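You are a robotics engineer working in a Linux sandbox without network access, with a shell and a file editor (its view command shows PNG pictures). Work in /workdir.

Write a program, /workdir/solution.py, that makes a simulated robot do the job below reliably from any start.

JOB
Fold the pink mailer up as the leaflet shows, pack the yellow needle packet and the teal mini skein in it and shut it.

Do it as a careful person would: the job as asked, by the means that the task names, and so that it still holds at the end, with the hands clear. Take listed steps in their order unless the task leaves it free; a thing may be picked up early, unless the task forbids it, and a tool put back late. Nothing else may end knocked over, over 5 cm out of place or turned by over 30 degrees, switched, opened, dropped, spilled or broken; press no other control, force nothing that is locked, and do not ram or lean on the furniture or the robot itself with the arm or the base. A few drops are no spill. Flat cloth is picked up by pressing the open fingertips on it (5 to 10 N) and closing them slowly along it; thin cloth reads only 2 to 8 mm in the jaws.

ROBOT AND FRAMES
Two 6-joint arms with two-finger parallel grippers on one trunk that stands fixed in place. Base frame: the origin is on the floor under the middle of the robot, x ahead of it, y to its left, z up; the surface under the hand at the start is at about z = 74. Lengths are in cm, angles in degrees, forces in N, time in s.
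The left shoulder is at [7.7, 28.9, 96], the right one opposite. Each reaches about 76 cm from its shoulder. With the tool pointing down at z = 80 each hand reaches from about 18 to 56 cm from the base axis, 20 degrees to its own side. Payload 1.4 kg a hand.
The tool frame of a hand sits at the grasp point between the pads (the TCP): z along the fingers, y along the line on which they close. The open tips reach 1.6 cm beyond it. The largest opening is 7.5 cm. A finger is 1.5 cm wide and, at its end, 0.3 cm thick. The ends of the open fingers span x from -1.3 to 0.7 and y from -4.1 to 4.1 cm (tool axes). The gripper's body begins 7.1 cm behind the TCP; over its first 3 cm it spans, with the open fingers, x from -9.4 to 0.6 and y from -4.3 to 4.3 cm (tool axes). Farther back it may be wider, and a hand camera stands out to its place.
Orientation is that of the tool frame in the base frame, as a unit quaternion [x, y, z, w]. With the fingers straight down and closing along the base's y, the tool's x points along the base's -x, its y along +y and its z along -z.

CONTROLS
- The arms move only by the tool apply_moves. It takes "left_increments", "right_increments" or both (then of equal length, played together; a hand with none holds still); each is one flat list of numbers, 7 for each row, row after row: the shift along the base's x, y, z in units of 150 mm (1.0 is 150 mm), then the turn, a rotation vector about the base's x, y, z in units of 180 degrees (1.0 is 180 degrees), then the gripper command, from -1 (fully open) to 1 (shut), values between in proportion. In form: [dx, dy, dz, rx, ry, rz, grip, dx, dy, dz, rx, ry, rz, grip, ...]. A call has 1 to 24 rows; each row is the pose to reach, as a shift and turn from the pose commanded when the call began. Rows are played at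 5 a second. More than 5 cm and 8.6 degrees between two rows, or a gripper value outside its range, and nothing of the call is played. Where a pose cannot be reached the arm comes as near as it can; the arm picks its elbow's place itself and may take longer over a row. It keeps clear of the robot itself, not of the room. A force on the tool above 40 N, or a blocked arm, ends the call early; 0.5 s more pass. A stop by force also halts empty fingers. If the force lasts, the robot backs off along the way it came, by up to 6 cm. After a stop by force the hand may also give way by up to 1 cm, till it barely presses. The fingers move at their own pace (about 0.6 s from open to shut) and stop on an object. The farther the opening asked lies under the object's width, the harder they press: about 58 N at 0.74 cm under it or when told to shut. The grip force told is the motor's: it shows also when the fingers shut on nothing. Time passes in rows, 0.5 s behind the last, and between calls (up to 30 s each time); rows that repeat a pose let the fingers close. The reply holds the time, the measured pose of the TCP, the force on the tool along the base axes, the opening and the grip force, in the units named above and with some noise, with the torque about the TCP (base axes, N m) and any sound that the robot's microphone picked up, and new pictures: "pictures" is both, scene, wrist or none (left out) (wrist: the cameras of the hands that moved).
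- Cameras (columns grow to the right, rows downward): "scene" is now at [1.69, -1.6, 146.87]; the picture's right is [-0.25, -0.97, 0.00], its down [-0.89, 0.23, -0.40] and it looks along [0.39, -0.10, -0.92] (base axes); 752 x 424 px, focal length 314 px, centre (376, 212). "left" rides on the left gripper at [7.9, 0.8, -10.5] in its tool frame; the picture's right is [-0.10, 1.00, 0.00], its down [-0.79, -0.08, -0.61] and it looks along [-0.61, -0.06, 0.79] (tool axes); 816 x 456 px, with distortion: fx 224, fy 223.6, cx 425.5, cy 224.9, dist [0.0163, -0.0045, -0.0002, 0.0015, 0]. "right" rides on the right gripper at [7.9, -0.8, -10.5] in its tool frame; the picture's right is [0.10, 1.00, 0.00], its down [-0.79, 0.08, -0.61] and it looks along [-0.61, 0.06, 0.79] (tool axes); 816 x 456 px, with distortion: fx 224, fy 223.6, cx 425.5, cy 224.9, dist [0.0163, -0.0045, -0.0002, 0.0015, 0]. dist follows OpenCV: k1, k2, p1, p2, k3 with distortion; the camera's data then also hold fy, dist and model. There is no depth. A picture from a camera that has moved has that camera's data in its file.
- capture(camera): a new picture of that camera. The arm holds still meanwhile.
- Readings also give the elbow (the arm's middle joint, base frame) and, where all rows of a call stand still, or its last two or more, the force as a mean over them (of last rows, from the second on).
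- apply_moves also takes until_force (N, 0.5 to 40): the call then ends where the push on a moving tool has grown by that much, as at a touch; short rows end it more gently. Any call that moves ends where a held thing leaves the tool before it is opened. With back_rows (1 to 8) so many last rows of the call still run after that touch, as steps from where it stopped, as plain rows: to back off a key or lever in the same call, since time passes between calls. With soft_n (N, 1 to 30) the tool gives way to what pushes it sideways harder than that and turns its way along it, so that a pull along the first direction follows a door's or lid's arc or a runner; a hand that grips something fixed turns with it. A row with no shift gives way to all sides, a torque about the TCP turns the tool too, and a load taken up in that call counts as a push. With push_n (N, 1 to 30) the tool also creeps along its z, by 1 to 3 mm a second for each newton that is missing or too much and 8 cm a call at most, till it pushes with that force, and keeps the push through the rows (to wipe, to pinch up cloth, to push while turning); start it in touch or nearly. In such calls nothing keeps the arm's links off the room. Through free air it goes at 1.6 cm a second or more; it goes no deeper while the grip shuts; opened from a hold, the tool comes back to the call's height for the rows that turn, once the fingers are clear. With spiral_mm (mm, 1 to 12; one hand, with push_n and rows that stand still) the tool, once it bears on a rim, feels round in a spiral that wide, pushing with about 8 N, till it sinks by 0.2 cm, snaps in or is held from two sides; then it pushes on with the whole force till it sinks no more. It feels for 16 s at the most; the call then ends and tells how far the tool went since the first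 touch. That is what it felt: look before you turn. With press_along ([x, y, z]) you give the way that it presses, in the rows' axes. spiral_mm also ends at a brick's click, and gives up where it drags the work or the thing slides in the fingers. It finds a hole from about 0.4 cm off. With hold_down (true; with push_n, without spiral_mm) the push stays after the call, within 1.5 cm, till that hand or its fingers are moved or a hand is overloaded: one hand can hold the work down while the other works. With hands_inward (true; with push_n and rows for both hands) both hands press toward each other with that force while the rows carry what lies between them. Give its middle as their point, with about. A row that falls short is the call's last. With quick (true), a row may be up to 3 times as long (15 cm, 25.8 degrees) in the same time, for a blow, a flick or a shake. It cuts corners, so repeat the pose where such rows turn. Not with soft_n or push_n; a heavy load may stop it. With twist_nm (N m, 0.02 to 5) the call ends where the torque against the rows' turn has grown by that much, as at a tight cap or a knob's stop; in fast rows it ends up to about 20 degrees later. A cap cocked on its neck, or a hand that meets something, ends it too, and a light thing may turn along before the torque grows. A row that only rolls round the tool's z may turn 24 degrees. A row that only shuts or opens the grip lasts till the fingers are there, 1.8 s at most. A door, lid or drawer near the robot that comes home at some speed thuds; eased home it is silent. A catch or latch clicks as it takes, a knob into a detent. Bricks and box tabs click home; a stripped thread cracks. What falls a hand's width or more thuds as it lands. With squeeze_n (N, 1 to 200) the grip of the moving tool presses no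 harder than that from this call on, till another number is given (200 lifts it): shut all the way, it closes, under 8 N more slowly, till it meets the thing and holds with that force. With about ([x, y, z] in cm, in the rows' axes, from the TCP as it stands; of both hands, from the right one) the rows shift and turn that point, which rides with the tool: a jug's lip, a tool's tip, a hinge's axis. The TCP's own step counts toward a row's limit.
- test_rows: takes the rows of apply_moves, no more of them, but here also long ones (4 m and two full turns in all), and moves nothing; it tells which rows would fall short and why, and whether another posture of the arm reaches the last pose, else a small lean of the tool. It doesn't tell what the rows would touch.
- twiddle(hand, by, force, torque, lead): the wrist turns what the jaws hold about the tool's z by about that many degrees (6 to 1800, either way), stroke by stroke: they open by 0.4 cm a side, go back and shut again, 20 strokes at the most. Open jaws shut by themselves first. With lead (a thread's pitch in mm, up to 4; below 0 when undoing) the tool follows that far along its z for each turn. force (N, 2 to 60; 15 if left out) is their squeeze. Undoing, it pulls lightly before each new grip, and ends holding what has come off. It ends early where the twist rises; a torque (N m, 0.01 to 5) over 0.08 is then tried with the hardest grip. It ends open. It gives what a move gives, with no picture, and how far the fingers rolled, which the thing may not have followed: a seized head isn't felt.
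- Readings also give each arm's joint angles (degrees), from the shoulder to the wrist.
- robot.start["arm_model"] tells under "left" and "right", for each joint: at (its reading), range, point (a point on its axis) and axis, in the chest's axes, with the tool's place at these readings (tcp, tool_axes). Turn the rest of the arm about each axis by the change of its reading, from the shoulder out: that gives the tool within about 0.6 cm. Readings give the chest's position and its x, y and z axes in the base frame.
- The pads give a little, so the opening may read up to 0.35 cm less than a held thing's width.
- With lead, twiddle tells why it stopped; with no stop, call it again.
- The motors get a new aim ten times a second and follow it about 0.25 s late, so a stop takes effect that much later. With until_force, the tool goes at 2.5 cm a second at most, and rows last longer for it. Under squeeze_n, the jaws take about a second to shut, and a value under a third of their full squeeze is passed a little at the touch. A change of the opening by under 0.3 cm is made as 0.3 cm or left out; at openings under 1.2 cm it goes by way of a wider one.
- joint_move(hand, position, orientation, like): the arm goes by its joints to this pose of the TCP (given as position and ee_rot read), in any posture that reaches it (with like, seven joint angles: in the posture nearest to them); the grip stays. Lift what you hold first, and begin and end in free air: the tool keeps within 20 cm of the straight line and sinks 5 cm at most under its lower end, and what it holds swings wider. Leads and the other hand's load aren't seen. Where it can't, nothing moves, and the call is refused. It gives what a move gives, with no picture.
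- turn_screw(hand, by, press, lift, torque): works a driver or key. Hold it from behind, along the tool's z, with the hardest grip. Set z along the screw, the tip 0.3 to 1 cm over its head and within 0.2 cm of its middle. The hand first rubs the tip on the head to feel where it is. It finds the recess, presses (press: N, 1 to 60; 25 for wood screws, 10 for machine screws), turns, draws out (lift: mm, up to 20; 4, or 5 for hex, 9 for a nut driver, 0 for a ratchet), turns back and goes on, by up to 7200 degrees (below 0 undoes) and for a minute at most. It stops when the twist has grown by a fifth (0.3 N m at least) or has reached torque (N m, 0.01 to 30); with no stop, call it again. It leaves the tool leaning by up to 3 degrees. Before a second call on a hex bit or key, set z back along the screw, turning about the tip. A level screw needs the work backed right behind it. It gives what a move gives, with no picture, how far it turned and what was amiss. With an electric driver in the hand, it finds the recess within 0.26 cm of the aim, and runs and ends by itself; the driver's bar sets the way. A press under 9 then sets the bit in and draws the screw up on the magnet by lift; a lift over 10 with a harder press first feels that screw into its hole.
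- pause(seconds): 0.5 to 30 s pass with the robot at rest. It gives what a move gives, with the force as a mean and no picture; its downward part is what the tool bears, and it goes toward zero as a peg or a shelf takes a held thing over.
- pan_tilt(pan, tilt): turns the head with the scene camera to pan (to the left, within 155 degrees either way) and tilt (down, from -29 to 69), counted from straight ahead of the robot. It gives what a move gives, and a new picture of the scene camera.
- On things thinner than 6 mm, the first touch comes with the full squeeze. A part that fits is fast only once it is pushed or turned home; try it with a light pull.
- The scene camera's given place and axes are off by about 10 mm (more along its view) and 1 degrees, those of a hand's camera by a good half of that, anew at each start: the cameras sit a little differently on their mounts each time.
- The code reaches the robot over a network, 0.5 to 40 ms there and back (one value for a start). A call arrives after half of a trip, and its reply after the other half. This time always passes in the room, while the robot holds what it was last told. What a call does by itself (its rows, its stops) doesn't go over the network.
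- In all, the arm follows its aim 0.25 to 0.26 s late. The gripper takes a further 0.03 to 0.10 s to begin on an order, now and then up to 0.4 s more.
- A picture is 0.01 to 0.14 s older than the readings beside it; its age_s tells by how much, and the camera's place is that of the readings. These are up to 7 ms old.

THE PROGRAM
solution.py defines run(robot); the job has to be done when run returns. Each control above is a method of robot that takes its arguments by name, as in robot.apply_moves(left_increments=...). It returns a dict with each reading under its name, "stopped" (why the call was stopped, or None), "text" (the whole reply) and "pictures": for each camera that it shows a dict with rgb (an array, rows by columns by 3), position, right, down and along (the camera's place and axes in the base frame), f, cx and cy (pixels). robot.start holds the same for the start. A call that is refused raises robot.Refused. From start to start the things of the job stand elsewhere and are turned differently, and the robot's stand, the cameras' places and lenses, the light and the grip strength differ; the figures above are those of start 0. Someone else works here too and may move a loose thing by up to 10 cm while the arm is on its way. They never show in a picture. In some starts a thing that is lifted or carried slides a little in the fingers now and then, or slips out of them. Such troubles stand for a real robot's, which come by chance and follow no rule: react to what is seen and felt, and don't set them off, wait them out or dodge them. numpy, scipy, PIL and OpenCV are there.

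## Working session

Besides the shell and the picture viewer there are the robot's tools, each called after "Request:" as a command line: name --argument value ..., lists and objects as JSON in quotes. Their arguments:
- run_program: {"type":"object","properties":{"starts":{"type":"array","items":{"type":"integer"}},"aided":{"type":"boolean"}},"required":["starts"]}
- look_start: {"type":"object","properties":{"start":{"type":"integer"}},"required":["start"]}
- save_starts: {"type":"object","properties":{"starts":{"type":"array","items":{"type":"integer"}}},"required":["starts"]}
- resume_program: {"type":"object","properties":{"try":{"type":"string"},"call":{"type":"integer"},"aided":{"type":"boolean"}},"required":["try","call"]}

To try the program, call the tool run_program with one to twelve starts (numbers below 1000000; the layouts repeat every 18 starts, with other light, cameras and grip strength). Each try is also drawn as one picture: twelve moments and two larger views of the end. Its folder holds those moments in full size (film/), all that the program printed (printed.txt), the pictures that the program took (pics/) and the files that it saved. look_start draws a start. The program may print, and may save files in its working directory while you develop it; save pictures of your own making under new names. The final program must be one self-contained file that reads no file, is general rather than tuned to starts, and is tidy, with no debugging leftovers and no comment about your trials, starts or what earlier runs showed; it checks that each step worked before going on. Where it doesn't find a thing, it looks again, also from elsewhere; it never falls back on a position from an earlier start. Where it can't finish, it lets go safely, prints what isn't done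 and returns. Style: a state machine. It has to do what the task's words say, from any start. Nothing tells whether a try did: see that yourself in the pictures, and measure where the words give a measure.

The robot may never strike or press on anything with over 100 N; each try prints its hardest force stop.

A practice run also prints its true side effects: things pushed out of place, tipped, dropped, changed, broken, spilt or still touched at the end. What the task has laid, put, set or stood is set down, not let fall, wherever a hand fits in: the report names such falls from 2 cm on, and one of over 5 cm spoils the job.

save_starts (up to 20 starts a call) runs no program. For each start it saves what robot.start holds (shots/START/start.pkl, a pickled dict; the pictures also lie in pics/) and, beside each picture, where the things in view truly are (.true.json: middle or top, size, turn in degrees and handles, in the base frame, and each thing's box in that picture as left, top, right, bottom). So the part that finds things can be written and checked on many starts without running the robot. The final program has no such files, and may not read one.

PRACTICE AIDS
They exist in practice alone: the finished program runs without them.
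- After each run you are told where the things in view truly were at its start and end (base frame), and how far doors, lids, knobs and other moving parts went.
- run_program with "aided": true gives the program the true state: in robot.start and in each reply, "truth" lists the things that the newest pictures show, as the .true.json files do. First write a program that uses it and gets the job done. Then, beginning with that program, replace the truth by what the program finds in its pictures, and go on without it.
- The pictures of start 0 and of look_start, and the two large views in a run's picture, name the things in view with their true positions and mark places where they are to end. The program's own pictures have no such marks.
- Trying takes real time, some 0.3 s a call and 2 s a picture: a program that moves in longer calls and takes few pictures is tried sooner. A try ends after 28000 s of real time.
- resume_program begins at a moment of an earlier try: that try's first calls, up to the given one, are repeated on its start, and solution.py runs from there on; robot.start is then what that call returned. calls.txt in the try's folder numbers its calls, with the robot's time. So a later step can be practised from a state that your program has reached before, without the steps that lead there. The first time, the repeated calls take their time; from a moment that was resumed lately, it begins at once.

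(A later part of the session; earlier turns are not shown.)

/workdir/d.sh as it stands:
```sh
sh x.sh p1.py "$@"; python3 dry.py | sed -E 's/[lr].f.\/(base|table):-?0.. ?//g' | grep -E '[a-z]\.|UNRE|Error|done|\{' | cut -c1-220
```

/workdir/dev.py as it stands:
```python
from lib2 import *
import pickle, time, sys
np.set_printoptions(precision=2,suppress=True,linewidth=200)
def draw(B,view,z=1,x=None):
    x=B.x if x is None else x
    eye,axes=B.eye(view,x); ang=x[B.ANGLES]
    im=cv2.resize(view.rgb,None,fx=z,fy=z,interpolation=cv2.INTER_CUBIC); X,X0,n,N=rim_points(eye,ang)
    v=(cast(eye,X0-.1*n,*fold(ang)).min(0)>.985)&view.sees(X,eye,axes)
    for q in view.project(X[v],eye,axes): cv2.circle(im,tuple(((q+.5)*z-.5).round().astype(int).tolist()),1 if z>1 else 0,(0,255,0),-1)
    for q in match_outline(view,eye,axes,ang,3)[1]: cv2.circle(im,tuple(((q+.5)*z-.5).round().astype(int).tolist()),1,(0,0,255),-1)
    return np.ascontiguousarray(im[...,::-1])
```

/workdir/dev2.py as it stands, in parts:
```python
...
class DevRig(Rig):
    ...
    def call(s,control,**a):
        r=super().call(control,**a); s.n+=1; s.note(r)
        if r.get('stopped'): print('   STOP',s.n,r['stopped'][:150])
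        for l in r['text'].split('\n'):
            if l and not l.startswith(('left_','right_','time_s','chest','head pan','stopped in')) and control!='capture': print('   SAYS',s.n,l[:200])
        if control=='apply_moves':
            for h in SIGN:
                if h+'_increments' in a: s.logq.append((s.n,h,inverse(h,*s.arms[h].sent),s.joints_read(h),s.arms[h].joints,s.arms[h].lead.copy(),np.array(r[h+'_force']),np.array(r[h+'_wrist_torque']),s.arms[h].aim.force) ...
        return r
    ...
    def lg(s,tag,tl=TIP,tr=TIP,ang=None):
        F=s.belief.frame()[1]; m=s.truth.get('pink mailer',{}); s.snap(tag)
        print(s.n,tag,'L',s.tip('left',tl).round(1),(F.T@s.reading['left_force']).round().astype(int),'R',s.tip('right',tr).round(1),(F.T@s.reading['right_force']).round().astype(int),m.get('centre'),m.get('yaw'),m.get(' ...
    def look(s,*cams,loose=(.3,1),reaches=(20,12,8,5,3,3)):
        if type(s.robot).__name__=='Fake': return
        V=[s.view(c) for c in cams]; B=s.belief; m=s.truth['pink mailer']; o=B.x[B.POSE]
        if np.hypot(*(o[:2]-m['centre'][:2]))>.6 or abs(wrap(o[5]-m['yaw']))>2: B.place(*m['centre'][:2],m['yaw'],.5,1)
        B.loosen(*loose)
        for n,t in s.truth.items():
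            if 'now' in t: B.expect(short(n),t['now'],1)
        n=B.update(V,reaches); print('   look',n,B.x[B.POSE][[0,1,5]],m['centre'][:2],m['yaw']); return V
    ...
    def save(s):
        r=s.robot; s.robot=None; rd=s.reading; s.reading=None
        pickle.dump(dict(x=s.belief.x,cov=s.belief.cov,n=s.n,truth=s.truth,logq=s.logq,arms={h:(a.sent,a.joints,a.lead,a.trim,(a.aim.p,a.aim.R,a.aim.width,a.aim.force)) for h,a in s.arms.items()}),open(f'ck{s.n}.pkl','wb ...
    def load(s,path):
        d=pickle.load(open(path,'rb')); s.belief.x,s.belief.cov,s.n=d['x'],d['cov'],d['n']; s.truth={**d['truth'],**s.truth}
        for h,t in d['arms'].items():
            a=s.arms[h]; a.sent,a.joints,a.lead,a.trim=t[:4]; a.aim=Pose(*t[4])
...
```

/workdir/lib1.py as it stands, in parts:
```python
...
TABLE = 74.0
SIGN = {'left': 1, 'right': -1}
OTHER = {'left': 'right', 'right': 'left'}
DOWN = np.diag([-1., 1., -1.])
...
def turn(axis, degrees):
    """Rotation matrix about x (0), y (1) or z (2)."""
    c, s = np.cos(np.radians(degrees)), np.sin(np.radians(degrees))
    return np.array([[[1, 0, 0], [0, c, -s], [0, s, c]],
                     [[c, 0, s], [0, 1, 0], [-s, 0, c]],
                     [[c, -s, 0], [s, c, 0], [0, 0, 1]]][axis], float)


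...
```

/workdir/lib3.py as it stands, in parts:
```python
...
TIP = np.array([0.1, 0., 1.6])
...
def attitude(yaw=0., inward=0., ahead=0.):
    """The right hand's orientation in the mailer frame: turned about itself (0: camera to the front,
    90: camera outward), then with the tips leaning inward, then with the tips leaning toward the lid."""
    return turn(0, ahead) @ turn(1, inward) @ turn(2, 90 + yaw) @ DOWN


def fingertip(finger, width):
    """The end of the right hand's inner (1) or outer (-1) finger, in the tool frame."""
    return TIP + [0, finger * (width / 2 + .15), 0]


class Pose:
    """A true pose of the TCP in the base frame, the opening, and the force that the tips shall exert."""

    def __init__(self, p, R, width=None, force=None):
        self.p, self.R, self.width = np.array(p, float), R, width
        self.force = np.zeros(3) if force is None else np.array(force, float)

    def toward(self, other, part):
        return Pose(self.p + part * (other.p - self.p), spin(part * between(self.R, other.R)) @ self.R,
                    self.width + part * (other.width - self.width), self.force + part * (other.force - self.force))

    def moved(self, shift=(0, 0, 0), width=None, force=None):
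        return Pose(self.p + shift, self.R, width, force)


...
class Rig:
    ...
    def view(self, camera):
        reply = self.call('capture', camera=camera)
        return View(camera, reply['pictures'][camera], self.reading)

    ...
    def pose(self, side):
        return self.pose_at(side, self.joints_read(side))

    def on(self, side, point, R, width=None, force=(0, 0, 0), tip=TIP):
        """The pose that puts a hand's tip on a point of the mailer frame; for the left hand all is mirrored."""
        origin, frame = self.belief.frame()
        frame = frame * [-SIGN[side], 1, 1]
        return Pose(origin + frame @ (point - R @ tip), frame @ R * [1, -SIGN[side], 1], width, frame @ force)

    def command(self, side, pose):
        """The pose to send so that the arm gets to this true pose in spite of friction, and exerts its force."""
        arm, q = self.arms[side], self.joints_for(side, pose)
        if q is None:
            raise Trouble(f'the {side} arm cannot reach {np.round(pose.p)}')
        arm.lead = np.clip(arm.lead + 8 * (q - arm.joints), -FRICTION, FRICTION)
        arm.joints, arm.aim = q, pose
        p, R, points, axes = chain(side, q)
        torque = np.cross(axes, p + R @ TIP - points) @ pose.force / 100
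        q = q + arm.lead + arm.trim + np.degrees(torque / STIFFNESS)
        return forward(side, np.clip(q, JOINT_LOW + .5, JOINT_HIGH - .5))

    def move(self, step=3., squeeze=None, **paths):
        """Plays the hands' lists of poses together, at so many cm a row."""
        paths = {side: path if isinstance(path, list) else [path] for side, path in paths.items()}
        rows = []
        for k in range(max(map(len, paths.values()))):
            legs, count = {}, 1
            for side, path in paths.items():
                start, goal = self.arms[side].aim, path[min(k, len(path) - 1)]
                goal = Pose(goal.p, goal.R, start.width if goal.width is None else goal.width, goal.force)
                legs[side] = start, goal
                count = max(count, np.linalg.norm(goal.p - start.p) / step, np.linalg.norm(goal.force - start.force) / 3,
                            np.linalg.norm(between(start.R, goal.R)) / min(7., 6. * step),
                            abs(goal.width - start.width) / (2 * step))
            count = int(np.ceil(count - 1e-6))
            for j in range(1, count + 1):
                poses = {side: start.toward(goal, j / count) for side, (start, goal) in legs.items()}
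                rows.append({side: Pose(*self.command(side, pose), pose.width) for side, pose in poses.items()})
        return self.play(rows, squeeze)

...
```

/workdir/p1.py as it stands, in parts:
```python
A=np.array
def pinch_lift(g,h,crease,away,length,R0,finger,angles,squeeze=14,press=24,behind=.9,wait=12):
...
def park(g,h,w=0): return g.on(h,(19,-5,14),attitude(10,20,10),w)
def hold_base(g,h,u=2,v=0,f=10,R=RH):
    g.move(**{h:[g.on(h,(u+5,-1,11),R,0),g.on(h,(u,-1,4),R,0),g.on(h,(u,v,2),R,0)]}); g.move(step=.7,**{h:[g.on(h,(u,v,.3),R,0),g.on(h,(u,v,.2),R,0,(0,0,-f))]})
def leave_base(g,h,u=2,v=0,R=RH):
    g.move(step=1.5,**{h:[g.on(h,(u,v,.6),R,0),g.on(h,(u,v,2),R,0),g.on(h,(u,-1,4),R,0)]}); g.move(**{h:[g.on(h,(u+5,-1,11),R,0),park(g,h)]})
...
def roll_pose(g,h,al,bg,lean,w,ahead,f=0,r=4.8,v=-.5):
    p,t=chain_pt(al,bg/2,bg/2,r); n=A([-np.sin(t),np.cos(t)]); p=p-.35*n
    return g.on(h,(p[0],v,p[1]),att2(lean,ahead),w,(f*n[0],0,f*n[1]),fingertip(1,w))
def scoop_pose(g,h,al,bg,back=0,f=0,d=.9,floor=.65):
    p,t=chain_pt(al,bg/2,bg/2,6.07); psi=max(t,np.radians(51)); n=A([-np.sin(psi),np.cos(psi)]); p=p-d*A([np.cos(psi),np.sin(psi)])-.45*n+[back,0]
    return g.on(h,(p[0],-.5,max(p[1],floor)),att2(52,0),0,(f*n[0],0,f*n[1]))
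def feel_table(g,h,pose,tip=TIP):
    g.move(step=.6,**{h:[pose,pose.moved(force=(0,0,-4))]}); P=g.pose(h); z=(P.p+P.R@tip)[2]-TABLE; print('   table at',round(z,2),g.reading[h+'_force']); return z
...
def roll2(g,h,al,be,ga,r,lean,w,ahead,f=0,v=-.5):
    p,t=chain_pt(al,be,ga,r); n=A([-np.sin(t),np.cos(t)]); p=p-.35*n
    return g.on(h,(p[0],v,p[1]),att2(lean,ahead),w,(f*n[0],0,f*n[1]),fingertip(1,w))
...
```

Request:
resume_program --try "041_start6" --call 218 --aided true

```text
start 6: the program ran to its end; ended at 433 s after 13 calls; force stops 0; side effects: none; picture: runs/043_start6/film.png
truly, at the start (base frame, cm): pink mailer middle [42.3, -0.2, 74.1], turned -72.0 degrees; yellow needle packet middle [32.3, -41.0, 74.8], turned -42.0 degrees; pink mailer inside top [42.7, -0.1, 74.3], turned -72.0 degrees; teal mini skein middle [47.6, 26.1, 75.7], turned -33.0 degrees; pink mailer left front ear middle [30.3, 8.1, 74.1], turned to -0.0 degrees (shut 90.0, open 0.0); pink mailer right front ear middle [37.4, -14.0, 74.1], turned to -0.0 degrees (shut 90.0, open 0.0); pink mailer left outer wall middle [38.5, 11.7, 74.1], turned to -0.0 degrees (shut 90.0, open 0.0); pink mailer left wall top middle [37.4, 15.0, 74.1], turned to 0.0 degrees (shut 90.0, open 0.0); pink mailer left inner wall middle [36.4, 18.3, 74.1], turned to 0.0 degrees (shut 90.0, open 0.0); pink mailer front wall middle [33.8, -3.0, 74.1], turned to 0.0 degrees (shut 90.0, open 0.0); pink mailer right outer wall middle [46.2, -12.1, 74.1], turned to -0.0 degrees (shut 90.0, open 0.0); pink mailer right wall top middle [47.3, -15.4, 74.1], turned to 0.0 degrees (shut 90.0, open 0.0); pink mailer right inner wall middle [48.3, -18.7, 74.1], turned to 0.0 degrees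 (shut 90.0, open 0.0); pink mailer left back ear middle [47.3, 13.6, 74.1], turned to 0.0 degrees (shut 90.0, open 0.0); pink mailer back wall middle [51.0, 2.6, 74.1], turned to -0.0 degrees (shut 90.0, open 0.0); pink mailer right back ear middle [54.4, -8.5, 74.1], turned to 0.0 degrees (shut 90.0, open 0.0)
truly, at the end (base frame, cm): pink mailer middle [45.2, -0.3, 74.1], turned -88.0 degrees; yellow needle packet middle [32.3, -41.0, 74.8], turned -42.0 degrees; pink mailer inside top [45.6, -0.2, 74.3], turned -88.0 degrees; teal mini skein middle [43.2, 26.1, 75.7], turned -30.0 degrees; pink mailer right wall top middle [45.6, -9.3, 80.5], turned to 86.4 degrees (shut 90.0, open 0.0); pink mailer right lid wing middle [51.6, -10.5, 86.3], turned to 13.3 degrees (shut 90.0, open 0.0); pink mailer right inner wall middle [45.6, -8.9, 77.4], turned to 92.9 degrees (shut 90.0, open 0.0); pink mailer right outer wall middle [45.6, -9.6, 77.3], turned to 89.5 degrees (shut 90.0, open 0.0); pink mailer right front ear middle [42.2, -9.4, 77.3], turned to 89.5 degrees (shut 90.0, open 0.0); pink mailer lid middle [51.7, 0.0, 86.2], turned to -0.7 degrees (shut 90.0, open 0.0); pink mailer front wall middle [39.2, -0.5, 77.3], turned to 87.9 degrees (shut 90.0, open 0.0); pink mailer back wall middle [51.2, 0.0, 77.3], turned to 87.6 degrees (shut 90.0, open 0.0); pink mailer tuck flap middle [52.2, 0.0, 94.7], turned to 0.2 degrees (shut 90.0, open 0.0); pink mailer left lid wing middle [51.3, 10.5, 86.2], turned to 0.0 degrees (shut 90.0, open 0.0); pink mailer left front ear middle [41.4, 8.8, 77.3], turned to 84.4 degrees (shut 90.0, open 0.0); pink mailer left inner wall middle [44.4, 19.1, 74.3], turned to 0.9 degrees (shut 90.0, open 0.0)
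truly, parts that move: pink mailer left front ear turns from 90 (shut) to 0 (open) degrees: -0 at the start, -0 to 84.5 on the way, 84.4 at the end; pink mailer right front ear turns from 90 (shut) to 0 (open) degrees: -0 at the start, -0 to 89.9 on the way, 89.5 at the end; pink mailer left outer wall turns from 90 (shut) to 0 (open) degrees: -0 at the start, -0.7 to 0.1 on the way, -0.7 at the end; pink mailer left wall top turns from 90 (shut) to 0 (open) degrees: 0 at the start, -0.1 to 1 on the way, 1 at the end; pink mailer left inner wall turns from 90 (shut) to 0 (open) degrees: 0 at the start, -0.1 to 0.9 on the way, 0.9 at the end; pink mailer front wall turns from 90 (shut) to 0 (open) degrees: 0 at the start, 0 to 87.9 on the way, 87.9 at the end; pink mailer right outer wall turns from 90 (shut) to 0 (open) degrees: -0 at the start, -0 to 90.3 on the way, 89.5 at the end; pink mailer right wall top turns from 90 (shut) to 0 (open) degrees: 0 at the start, 0 to 86.5 on the way, 86.4 at the end
   SAYS 219 left joints allow a turn about the tool's z of: [70.0, -170.0]
   SAYS 220 left joints allow a turn about the tool's z of: [130.0, -110.0]
   look 98 [ 45.04   0.26 -85.19] [45.2, 0.5] -85.0
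   SAYS 222 right joints allow a turn about the tool's z of: [100.0, -140.0]
222 tilted [9.18 2.65 2.44] [0.3, 0.7, 1.1] 3.01 0.1 89.8 69.5 109.1 [8.52 0.29]
   SAYS 223 right joints allow a turn about the tool's z of: [100.0, -140.0]
223 pressed [9.18 2.39 1.47] [-1.9, -1.3, 20.0] 3.04 1.0 89.8 69.8 108.8 [8.52 0.29]
   SAYS 224 right joints allow a turn about the tool's z of: [100.0, -140.0]
224 pressed [9.29 1.9  1.  ] [-2.4, -1.4, 26.0] 3.04 0.9 89.8 69.9 108.6 [8.51 0.29]
   SAYS 225 right joints allow a turn about the tool's z of: [100.0, -140.0]
225 shut [9.02 1.89 1.01] [-2.2, -0.3, 23.8] 0.9 53.7 90.3 70.1 110.0 [8.68 0.28]
226  [9.02 1.89 1.01] [-2.3, -0.4, 22.6] 0.9 54.5 90.3 70.2 109.8 [8.67 0.28]
   SAYS 227 right joints allow a turn about the tool's z of: [100.0, -140.0]
   SAYS 227 heard: click, click
227 1.3 [8.9  1.89 0.93] [0.8, 1.0, 21.5] 1.3 0.1 90.0 79.8 99.4 [8.55 0.17]
   SAYS 228 right joints allow a turn about the tool's z of: [100.0, -140.0]
228 3 [9.01 1.86 0.84] [0.5, -0.5, 21.5] 2.98 0.4 89.9 84.7 95.7 [8.68 0.11]
   SAYS 229 right joints allow a turn about the tool's z of: [100.0, -140.0]
229 free [9.03 2.44 2.2 ] [0.6, 1.6, -0.6] 2.98 0.1 89.5 86.5 92.8 [8.55 0.09]
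   SAYS 230 right joints allow a turn about the tool's z of: [100.0, -140.0]
   look 81 [ 45.23  -0.42 -87.62] [45.2, -0.3] -88.0
231 up L [-19.5  -6.2  14. ] [0 0 0] R [7.8 0.6 9.9] [-1  0 -1] [45.2, -0.3, 74.1] -88.0 0 back=88 front=88 LBE=83 LFE=84 LI=1 LO=-1 LT=1 lid=-1 RBE=89 RFE=90 RI=93 RW=13 RO=90 RT=86
saved 231
```

```bash
cd /workdir
python3 - <<'E'
s=open('dev2.py').read()
s=s.replace("if l and not l.startswith(","if l and 'allow a turn' not in l and not l.startswith(")
open('dev2.py','w').write(s)
s=open('lib3.py').read()
s=s.replace('''    """A true pose of the TCP in the base frame, the opening, and the force that the tips shall exert."""

    def __init__(self, p, R, width=None, force=None):
        self.p, self.R, self.width = np.array(p, float), R, width
''','''    """A true pose of the TCP in the base frame, the opening, and the force that a point of the hand shall exert."""

    def __init__(self, p, R, width=None, force=None, tip=TIP):
        self.p, self.R, self.width, self.tip = np.array(p, float), R, width, tip
''')
s=s.replace("self.width + part * (other.width - self.width), self.force + part * (other.force - self.force))","self.width + part * (other.width - self.width), self.force + part * (other.force - self.force),\n                    self.tip + part * (other.tip - self.tip))")
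s=s.replace("return Pose(self.p + shift, self.R, width, force)","return Pose(self.p + shift, self.R, width, force, self.tip)")
s=s.replace("frame @ R * [1, -SIGN[side], 1], width, frame @ force)","frame @ R * mirror, width, frame @ force, tip * mirror)")
s=s.replace("        frame = frame * [-SIGN[side], 1, 1]\n","        frame, mirror = frame * [-SIGN[side], 1, 1], np.array([1, -SIGN[side], 1])\n")
s=s.replace("p + R @ TIP - points) @ pose.force","p + R @ pose.tip - points) @ pose.force")
s=s.replace("goal.width is None else goal.width, goal.force)","goal.width is None else goal.width, goal.force, goal.tip)")
open('lib3.py','w').write(s)
E
cat >> p1.py <<'E'
PALM=A([.4,0,-7.0])
def seat(g,h):
    S=h[0].upper(); an={S+'O':90,S+'T':75,S+'I':100}; R=attitude(0,0,48)
    P=lambda w,u,z,f=0:g.on(h,(u,-3.3,z),R,w,(0,0,-f),PALM)
    g.move(step=1,squeeze=200,**{h:P(2.6,8.3,7.9)}); g.lg('tilted',ang=an)
    g.move(step=.5,**{h:[P(1.9,8.65,7.4),P(1.9,8.65,6.8,4),P(1.9,8.65,6.7,14)]}); g.lg('pressed')
    g.move(step=3,**{h:P(0,9,6.7,14)}); g.lg('shut')
    g.move(step=3,**{h:P(1.4,9,6.5,16)}); g.lg('1.4'); g.move(step=3,**{h:P(3,9,6.5,16)}); g.lg('3')
    g.move(step=1,**{h:P(3,9,7.6)}); g.move(**{h:[P(3,9,14),park(g,h)]}); g.lg('up')
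def side3(g,h):
    S=h[0].upper(); an=lambda a,b:{S+'O':a,S+'T':b/2,S+'I':b/2}; T=lambda w:{'t'+h[0]:fingertip(1,w)}
    pinch_lift(g,h,(16.33,-2),(1,0),6.07,attitude(0,0,28),1,(6,12,18,24,30,36),behind=.5,press=22,squeeze=14)
    g.move(**{h:scoop_pose(g,h,0,12,1.2).moved((0,0,4),0)}); g.look(h)
    hold_base(g,OTHER[h],3,0); g.save()
    z=feel_table(g,h,scoop_pose(g,h,0,12,1.2,floor=.8))+.2
    g.move(step=.6,**{h:scoop_pose(g,h,0,8,1,floor=z)})
    g.move(step=.5,**{h:scoop_pose(g,h,0,10,0,1,floor=z)})
    g.move(step=.6,**{h:[scoop_pose(g,h,5,22,0,1.5),scoop_pose(g,h,15,26,0,1.5)]})
    g.move(step=1,**{h:[scoop_pose(g,h,25,28,0,1.5,1.1),roll_pose(g,h,40,28,50,0,10,1.5)]}); g.lg('a40',ang=an(40,28))
    for al,be,ga,r,lean,w,ah,v in ((55,8,20,4.6,48,3.5,20,-.5),(70,8,20,4.3,46,7.5,25,-.5),(90,10,22,3.8,45,7.5,28,-.5),(90,22,32,3.4,42,7.5,30,-.5),(90,40,38,3.2,36,7.5,30,-.5),(90,58,44,3.2,26,6.4,30,-.5),(90,70,56,3.4,12,5,32,0),(90,75,76,3.8,0,3.4,38,1.2)):
        g.move(step=.8,**{h:roll2(g,h,al,be,ga,r,lean,w,ah,2.5,v)}); g.lg(f'r{al}/{be}/{ga}',ang={S+'O':al,S+'T':be,S+'I':ga},**T(w))
    g.save(); seat(g,h); leave_base(g,OTHER[h],3,0)
def shift_item(g,h,name,to,yaw,squeeze=12):
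    t=g.truth[name]; s=SIGN[h]; R=lambda a:turn(2,a)@DOWN
    a=(t['yaw']+90+25*s)%180-90-25*s; P=lambda xy,a,z,w:Pose(A([*xy,TABLE+z])-R(a)@TIP,R(a),w); c=t['centre'][:2]
    g.move(**{h:P(c,a,9,6.5)}); g.move(step=1.5,**{h:P(c,a,.9,6.5)}); g.move(squeeze=squeeze,**{h:P(c,a,.9,0)}); print('   grip',g.reading[h+'_grip_width'],g.reading[h+'_gripper_force'])
    g.move(step=2,**{h:[P(c,a,5,0),P(to,yaw,5,0)]}); g.move(step=1,**{h:P(to,yaw,1,0)}); g.move(squeeze=200,**{h:P(to,yaw,1,6.5)}); g.move(**{h:P(to,yaw,10,6.5)})
E
cat > e30.py <<'E'
def run(robot):
    g=DevRig(robot); g.load('/workdir/runs/043_start6/ck231.pkl'); g.lg('start',ang=dict(front=88,back=88,RW=14,RBE=90,RFE=90,LBE=83,LFE=84,RO=90,RT=86,RI=93))
    g.move(right=park(g,'right')); g.view('scene'); shift_item(g,'left','teal mini skein',(42,38),0)
    g.move(left=park(g,'left',7.5)); g.look('left','right'); side3(g,'left'); g.view('scene'); g.look('left','right'); g.lg('end'); g.save()
E
sh d.sh e30.py
```

```text
2 pinched l.f+/LI:-0.2 l.f-/LI:-0.3 
3 th36 w3.00 l.f-/LI:0.3
5 a40 l.f+/LI:0.2 l.f-/LI:0.0 r.f+/RT:0.4 r.f+/RI:0.4 r.f-/RT:0.4 r.f-/RI:0.4 r.body/RT:0.3 r.body/RI:0.3
6 r55/8/20 l.f-/LI:0.0 r.f+/RT:0.4 r.f+/RI:0.4 r.f-/RT:0.4 r.f-/RI:0.4 r.body/RT:0.3 r.body/RI:0.3
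7 r70/8/20 l.f-/LI:0.0 r.f+/RT:0.4 r.f+/RI:0.4 r.f-/RT:0.4 r.f-/RI:0.4 r.body/RT:0.3 r.body/RI:0.3
8 r90/10/22 l.f-/LI:-0.0 r.f+/RT:0.4 r.f+/RI:0.4 r.f-/RT:0.4 r.f-/RI:0.4 r.body/RT:0.3 r.body/RI:0.3
9 r90/22/32 l.f-/LI:-0.1 r.f+/RT:0.4 r.f+/RI:0.4 r.f-/RT:0.4 r.f-/RI:0.4 r.body/RT:0.3 r.body/RI:0.3
10 r90/40/38 l.f-/LI:-0.0 r.f+/RT:0.4 r.f+/RI:0.4 r.f-/RT:0.4 r.f-/RI:0.4 r.body/RT:0.3 r.body/RI:0.3
11 r90/58/44 l.f-/LI:-0.1 r.f+/RT:0.4 r.f+/RI:0.4 r.f-/RT:0.4 r.f-/RI:0.4 r.body/RT:0.3 r.body/RI:0.3
12 r90/70/56 l.f-/LI:0.0 r.f+/RT:0.4 r.f+/RI:0.4 r.f-/RT:0.4 r.f-/RI:0.4 r.body/RT:0.3 r.body/RI:0.3
13 r90/75/76 l.f+/LFE:0.3 l.f+/LBE:0.2 l.f+/LO:0.6 l.f+/LT:0.6 l.f-/LI:-0.0 r.f+/RT:0.4 r.f+/RI:0.4 r.f-/RT:0.4 r.f-/RI:0.4 r.body/RT:0.3 r.body/RI:0.3 l.body/r.body:2.7
14 tilted l.f+/LFE:0.1 l.f+/LBE:-0.2 l.f+/LO:0.1 l.f+/LT:0.1 l.body/LT:0.4 l.body/LI:0.3 r.f+/RT:0.4 r.f+/RI:0.4 r.f-/RT:0.4 r.f-/RI:0.4 r.body/RT:0.3 r.body/RI:0.3 l.body/r.body:2.7
15 pressed l.f+/LFE:-0.1 l.f+/LBE:-0.2 l.f+/LO:0.1 l.f+/LT:0.1 l.f-/LI:0.3 l.body/LFE:-0.1 l.body/LO:-0.4 l.body/LT:-0.5 l.body/LI:-0.5 r.f+/RT:0.4 r.f+/RI:0.4 r.f-/RT:0.4 r.f-/RI:0.4 r.body/RT:0.3 r.body/RI:0.3 l.body/r
16 shut l.f+/LFE:-0.7 l.f+/LBE:-0.8 l.f+/LO:-0.5 l.f+/LT:-0.5 l.f+/LI:0.2 l.f-/LFE:0.2 l.f-/LBE:0.1 l.f-/LO:0.2 l.f-/LT:-0.5 l.f-/LI:-0.7 l.body/LFE:-0.1 l.body/LO:-0.4 l.body/LT:-0.5 l.body/LI:-0.5 r.f+/RT:0.4 r.f+/RI:0
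17 1.4 l.f+/LFE:-0.0 l.f+/LBE:-0.1 l.f+/LO:0.2 l.f+/LT:0.2 l.f-/LT:0.2 l.f-/LI:-0.3 l.body/LFE:-0.3 l.body/LO:-0.5 l.body/LT:-0.7 l.body/LI:-0.7 r.f+/RT:0.4 r.f+/RI:0.4 r.f-/RT:0.4 r.f-/RI:0.4 r.body/RT:0.3 r.body/RI:0.3
18 3 l.f-/LI:0.5 l.body/LFE:-0.3 l.body/LO:-0.5 l.body/LT:-0.7 l.body/LI:-0.7 r.f+/RT:0.4 r.f+/RI:0.4 r.f-/RT:0.4 r.f-/RI:0.4 r.body/RT:0.3 r.body/RI:0.3
19 up r.f+/RT:0.4 r.f+/RI:0.4 r.f-/RT:0.4 r.f-/RI:0.4 r.body/RT:0.3 r.body/RI:0.3
dry done {}
```

```bash
cd /workdir; ls
```

```text
V.pkl
__pycache__
crop.py
d.sh
dev.py
dev2.py
dry.py
e10.py
e11.py
e12.py
e13.py
e14.py
e15.py
e16.py
e17.py
e18.py
e19.py
e20.py
e21.py
e22.py
e23.py
e24.py
e25.py
e26.py
e27.py
e28.py
e29.py
e30.py
e5.py
e6.py
e7.py
e8.py
e9.py
film.pkl
fit1.pkl
geo.py
hand.py
lib1.py
lib2.py
lib3.py
mk.py
mont.py
old
opt.py
p1.py
pics
pr.sh
runs
shots
show.py
solution.py
start0
t1.py
t10.py
t2.py
t3.py
t4.py
t5.py
t6.py
t7.py
t8.py
t9.py
tab.py
top.py
v
x.sh
```

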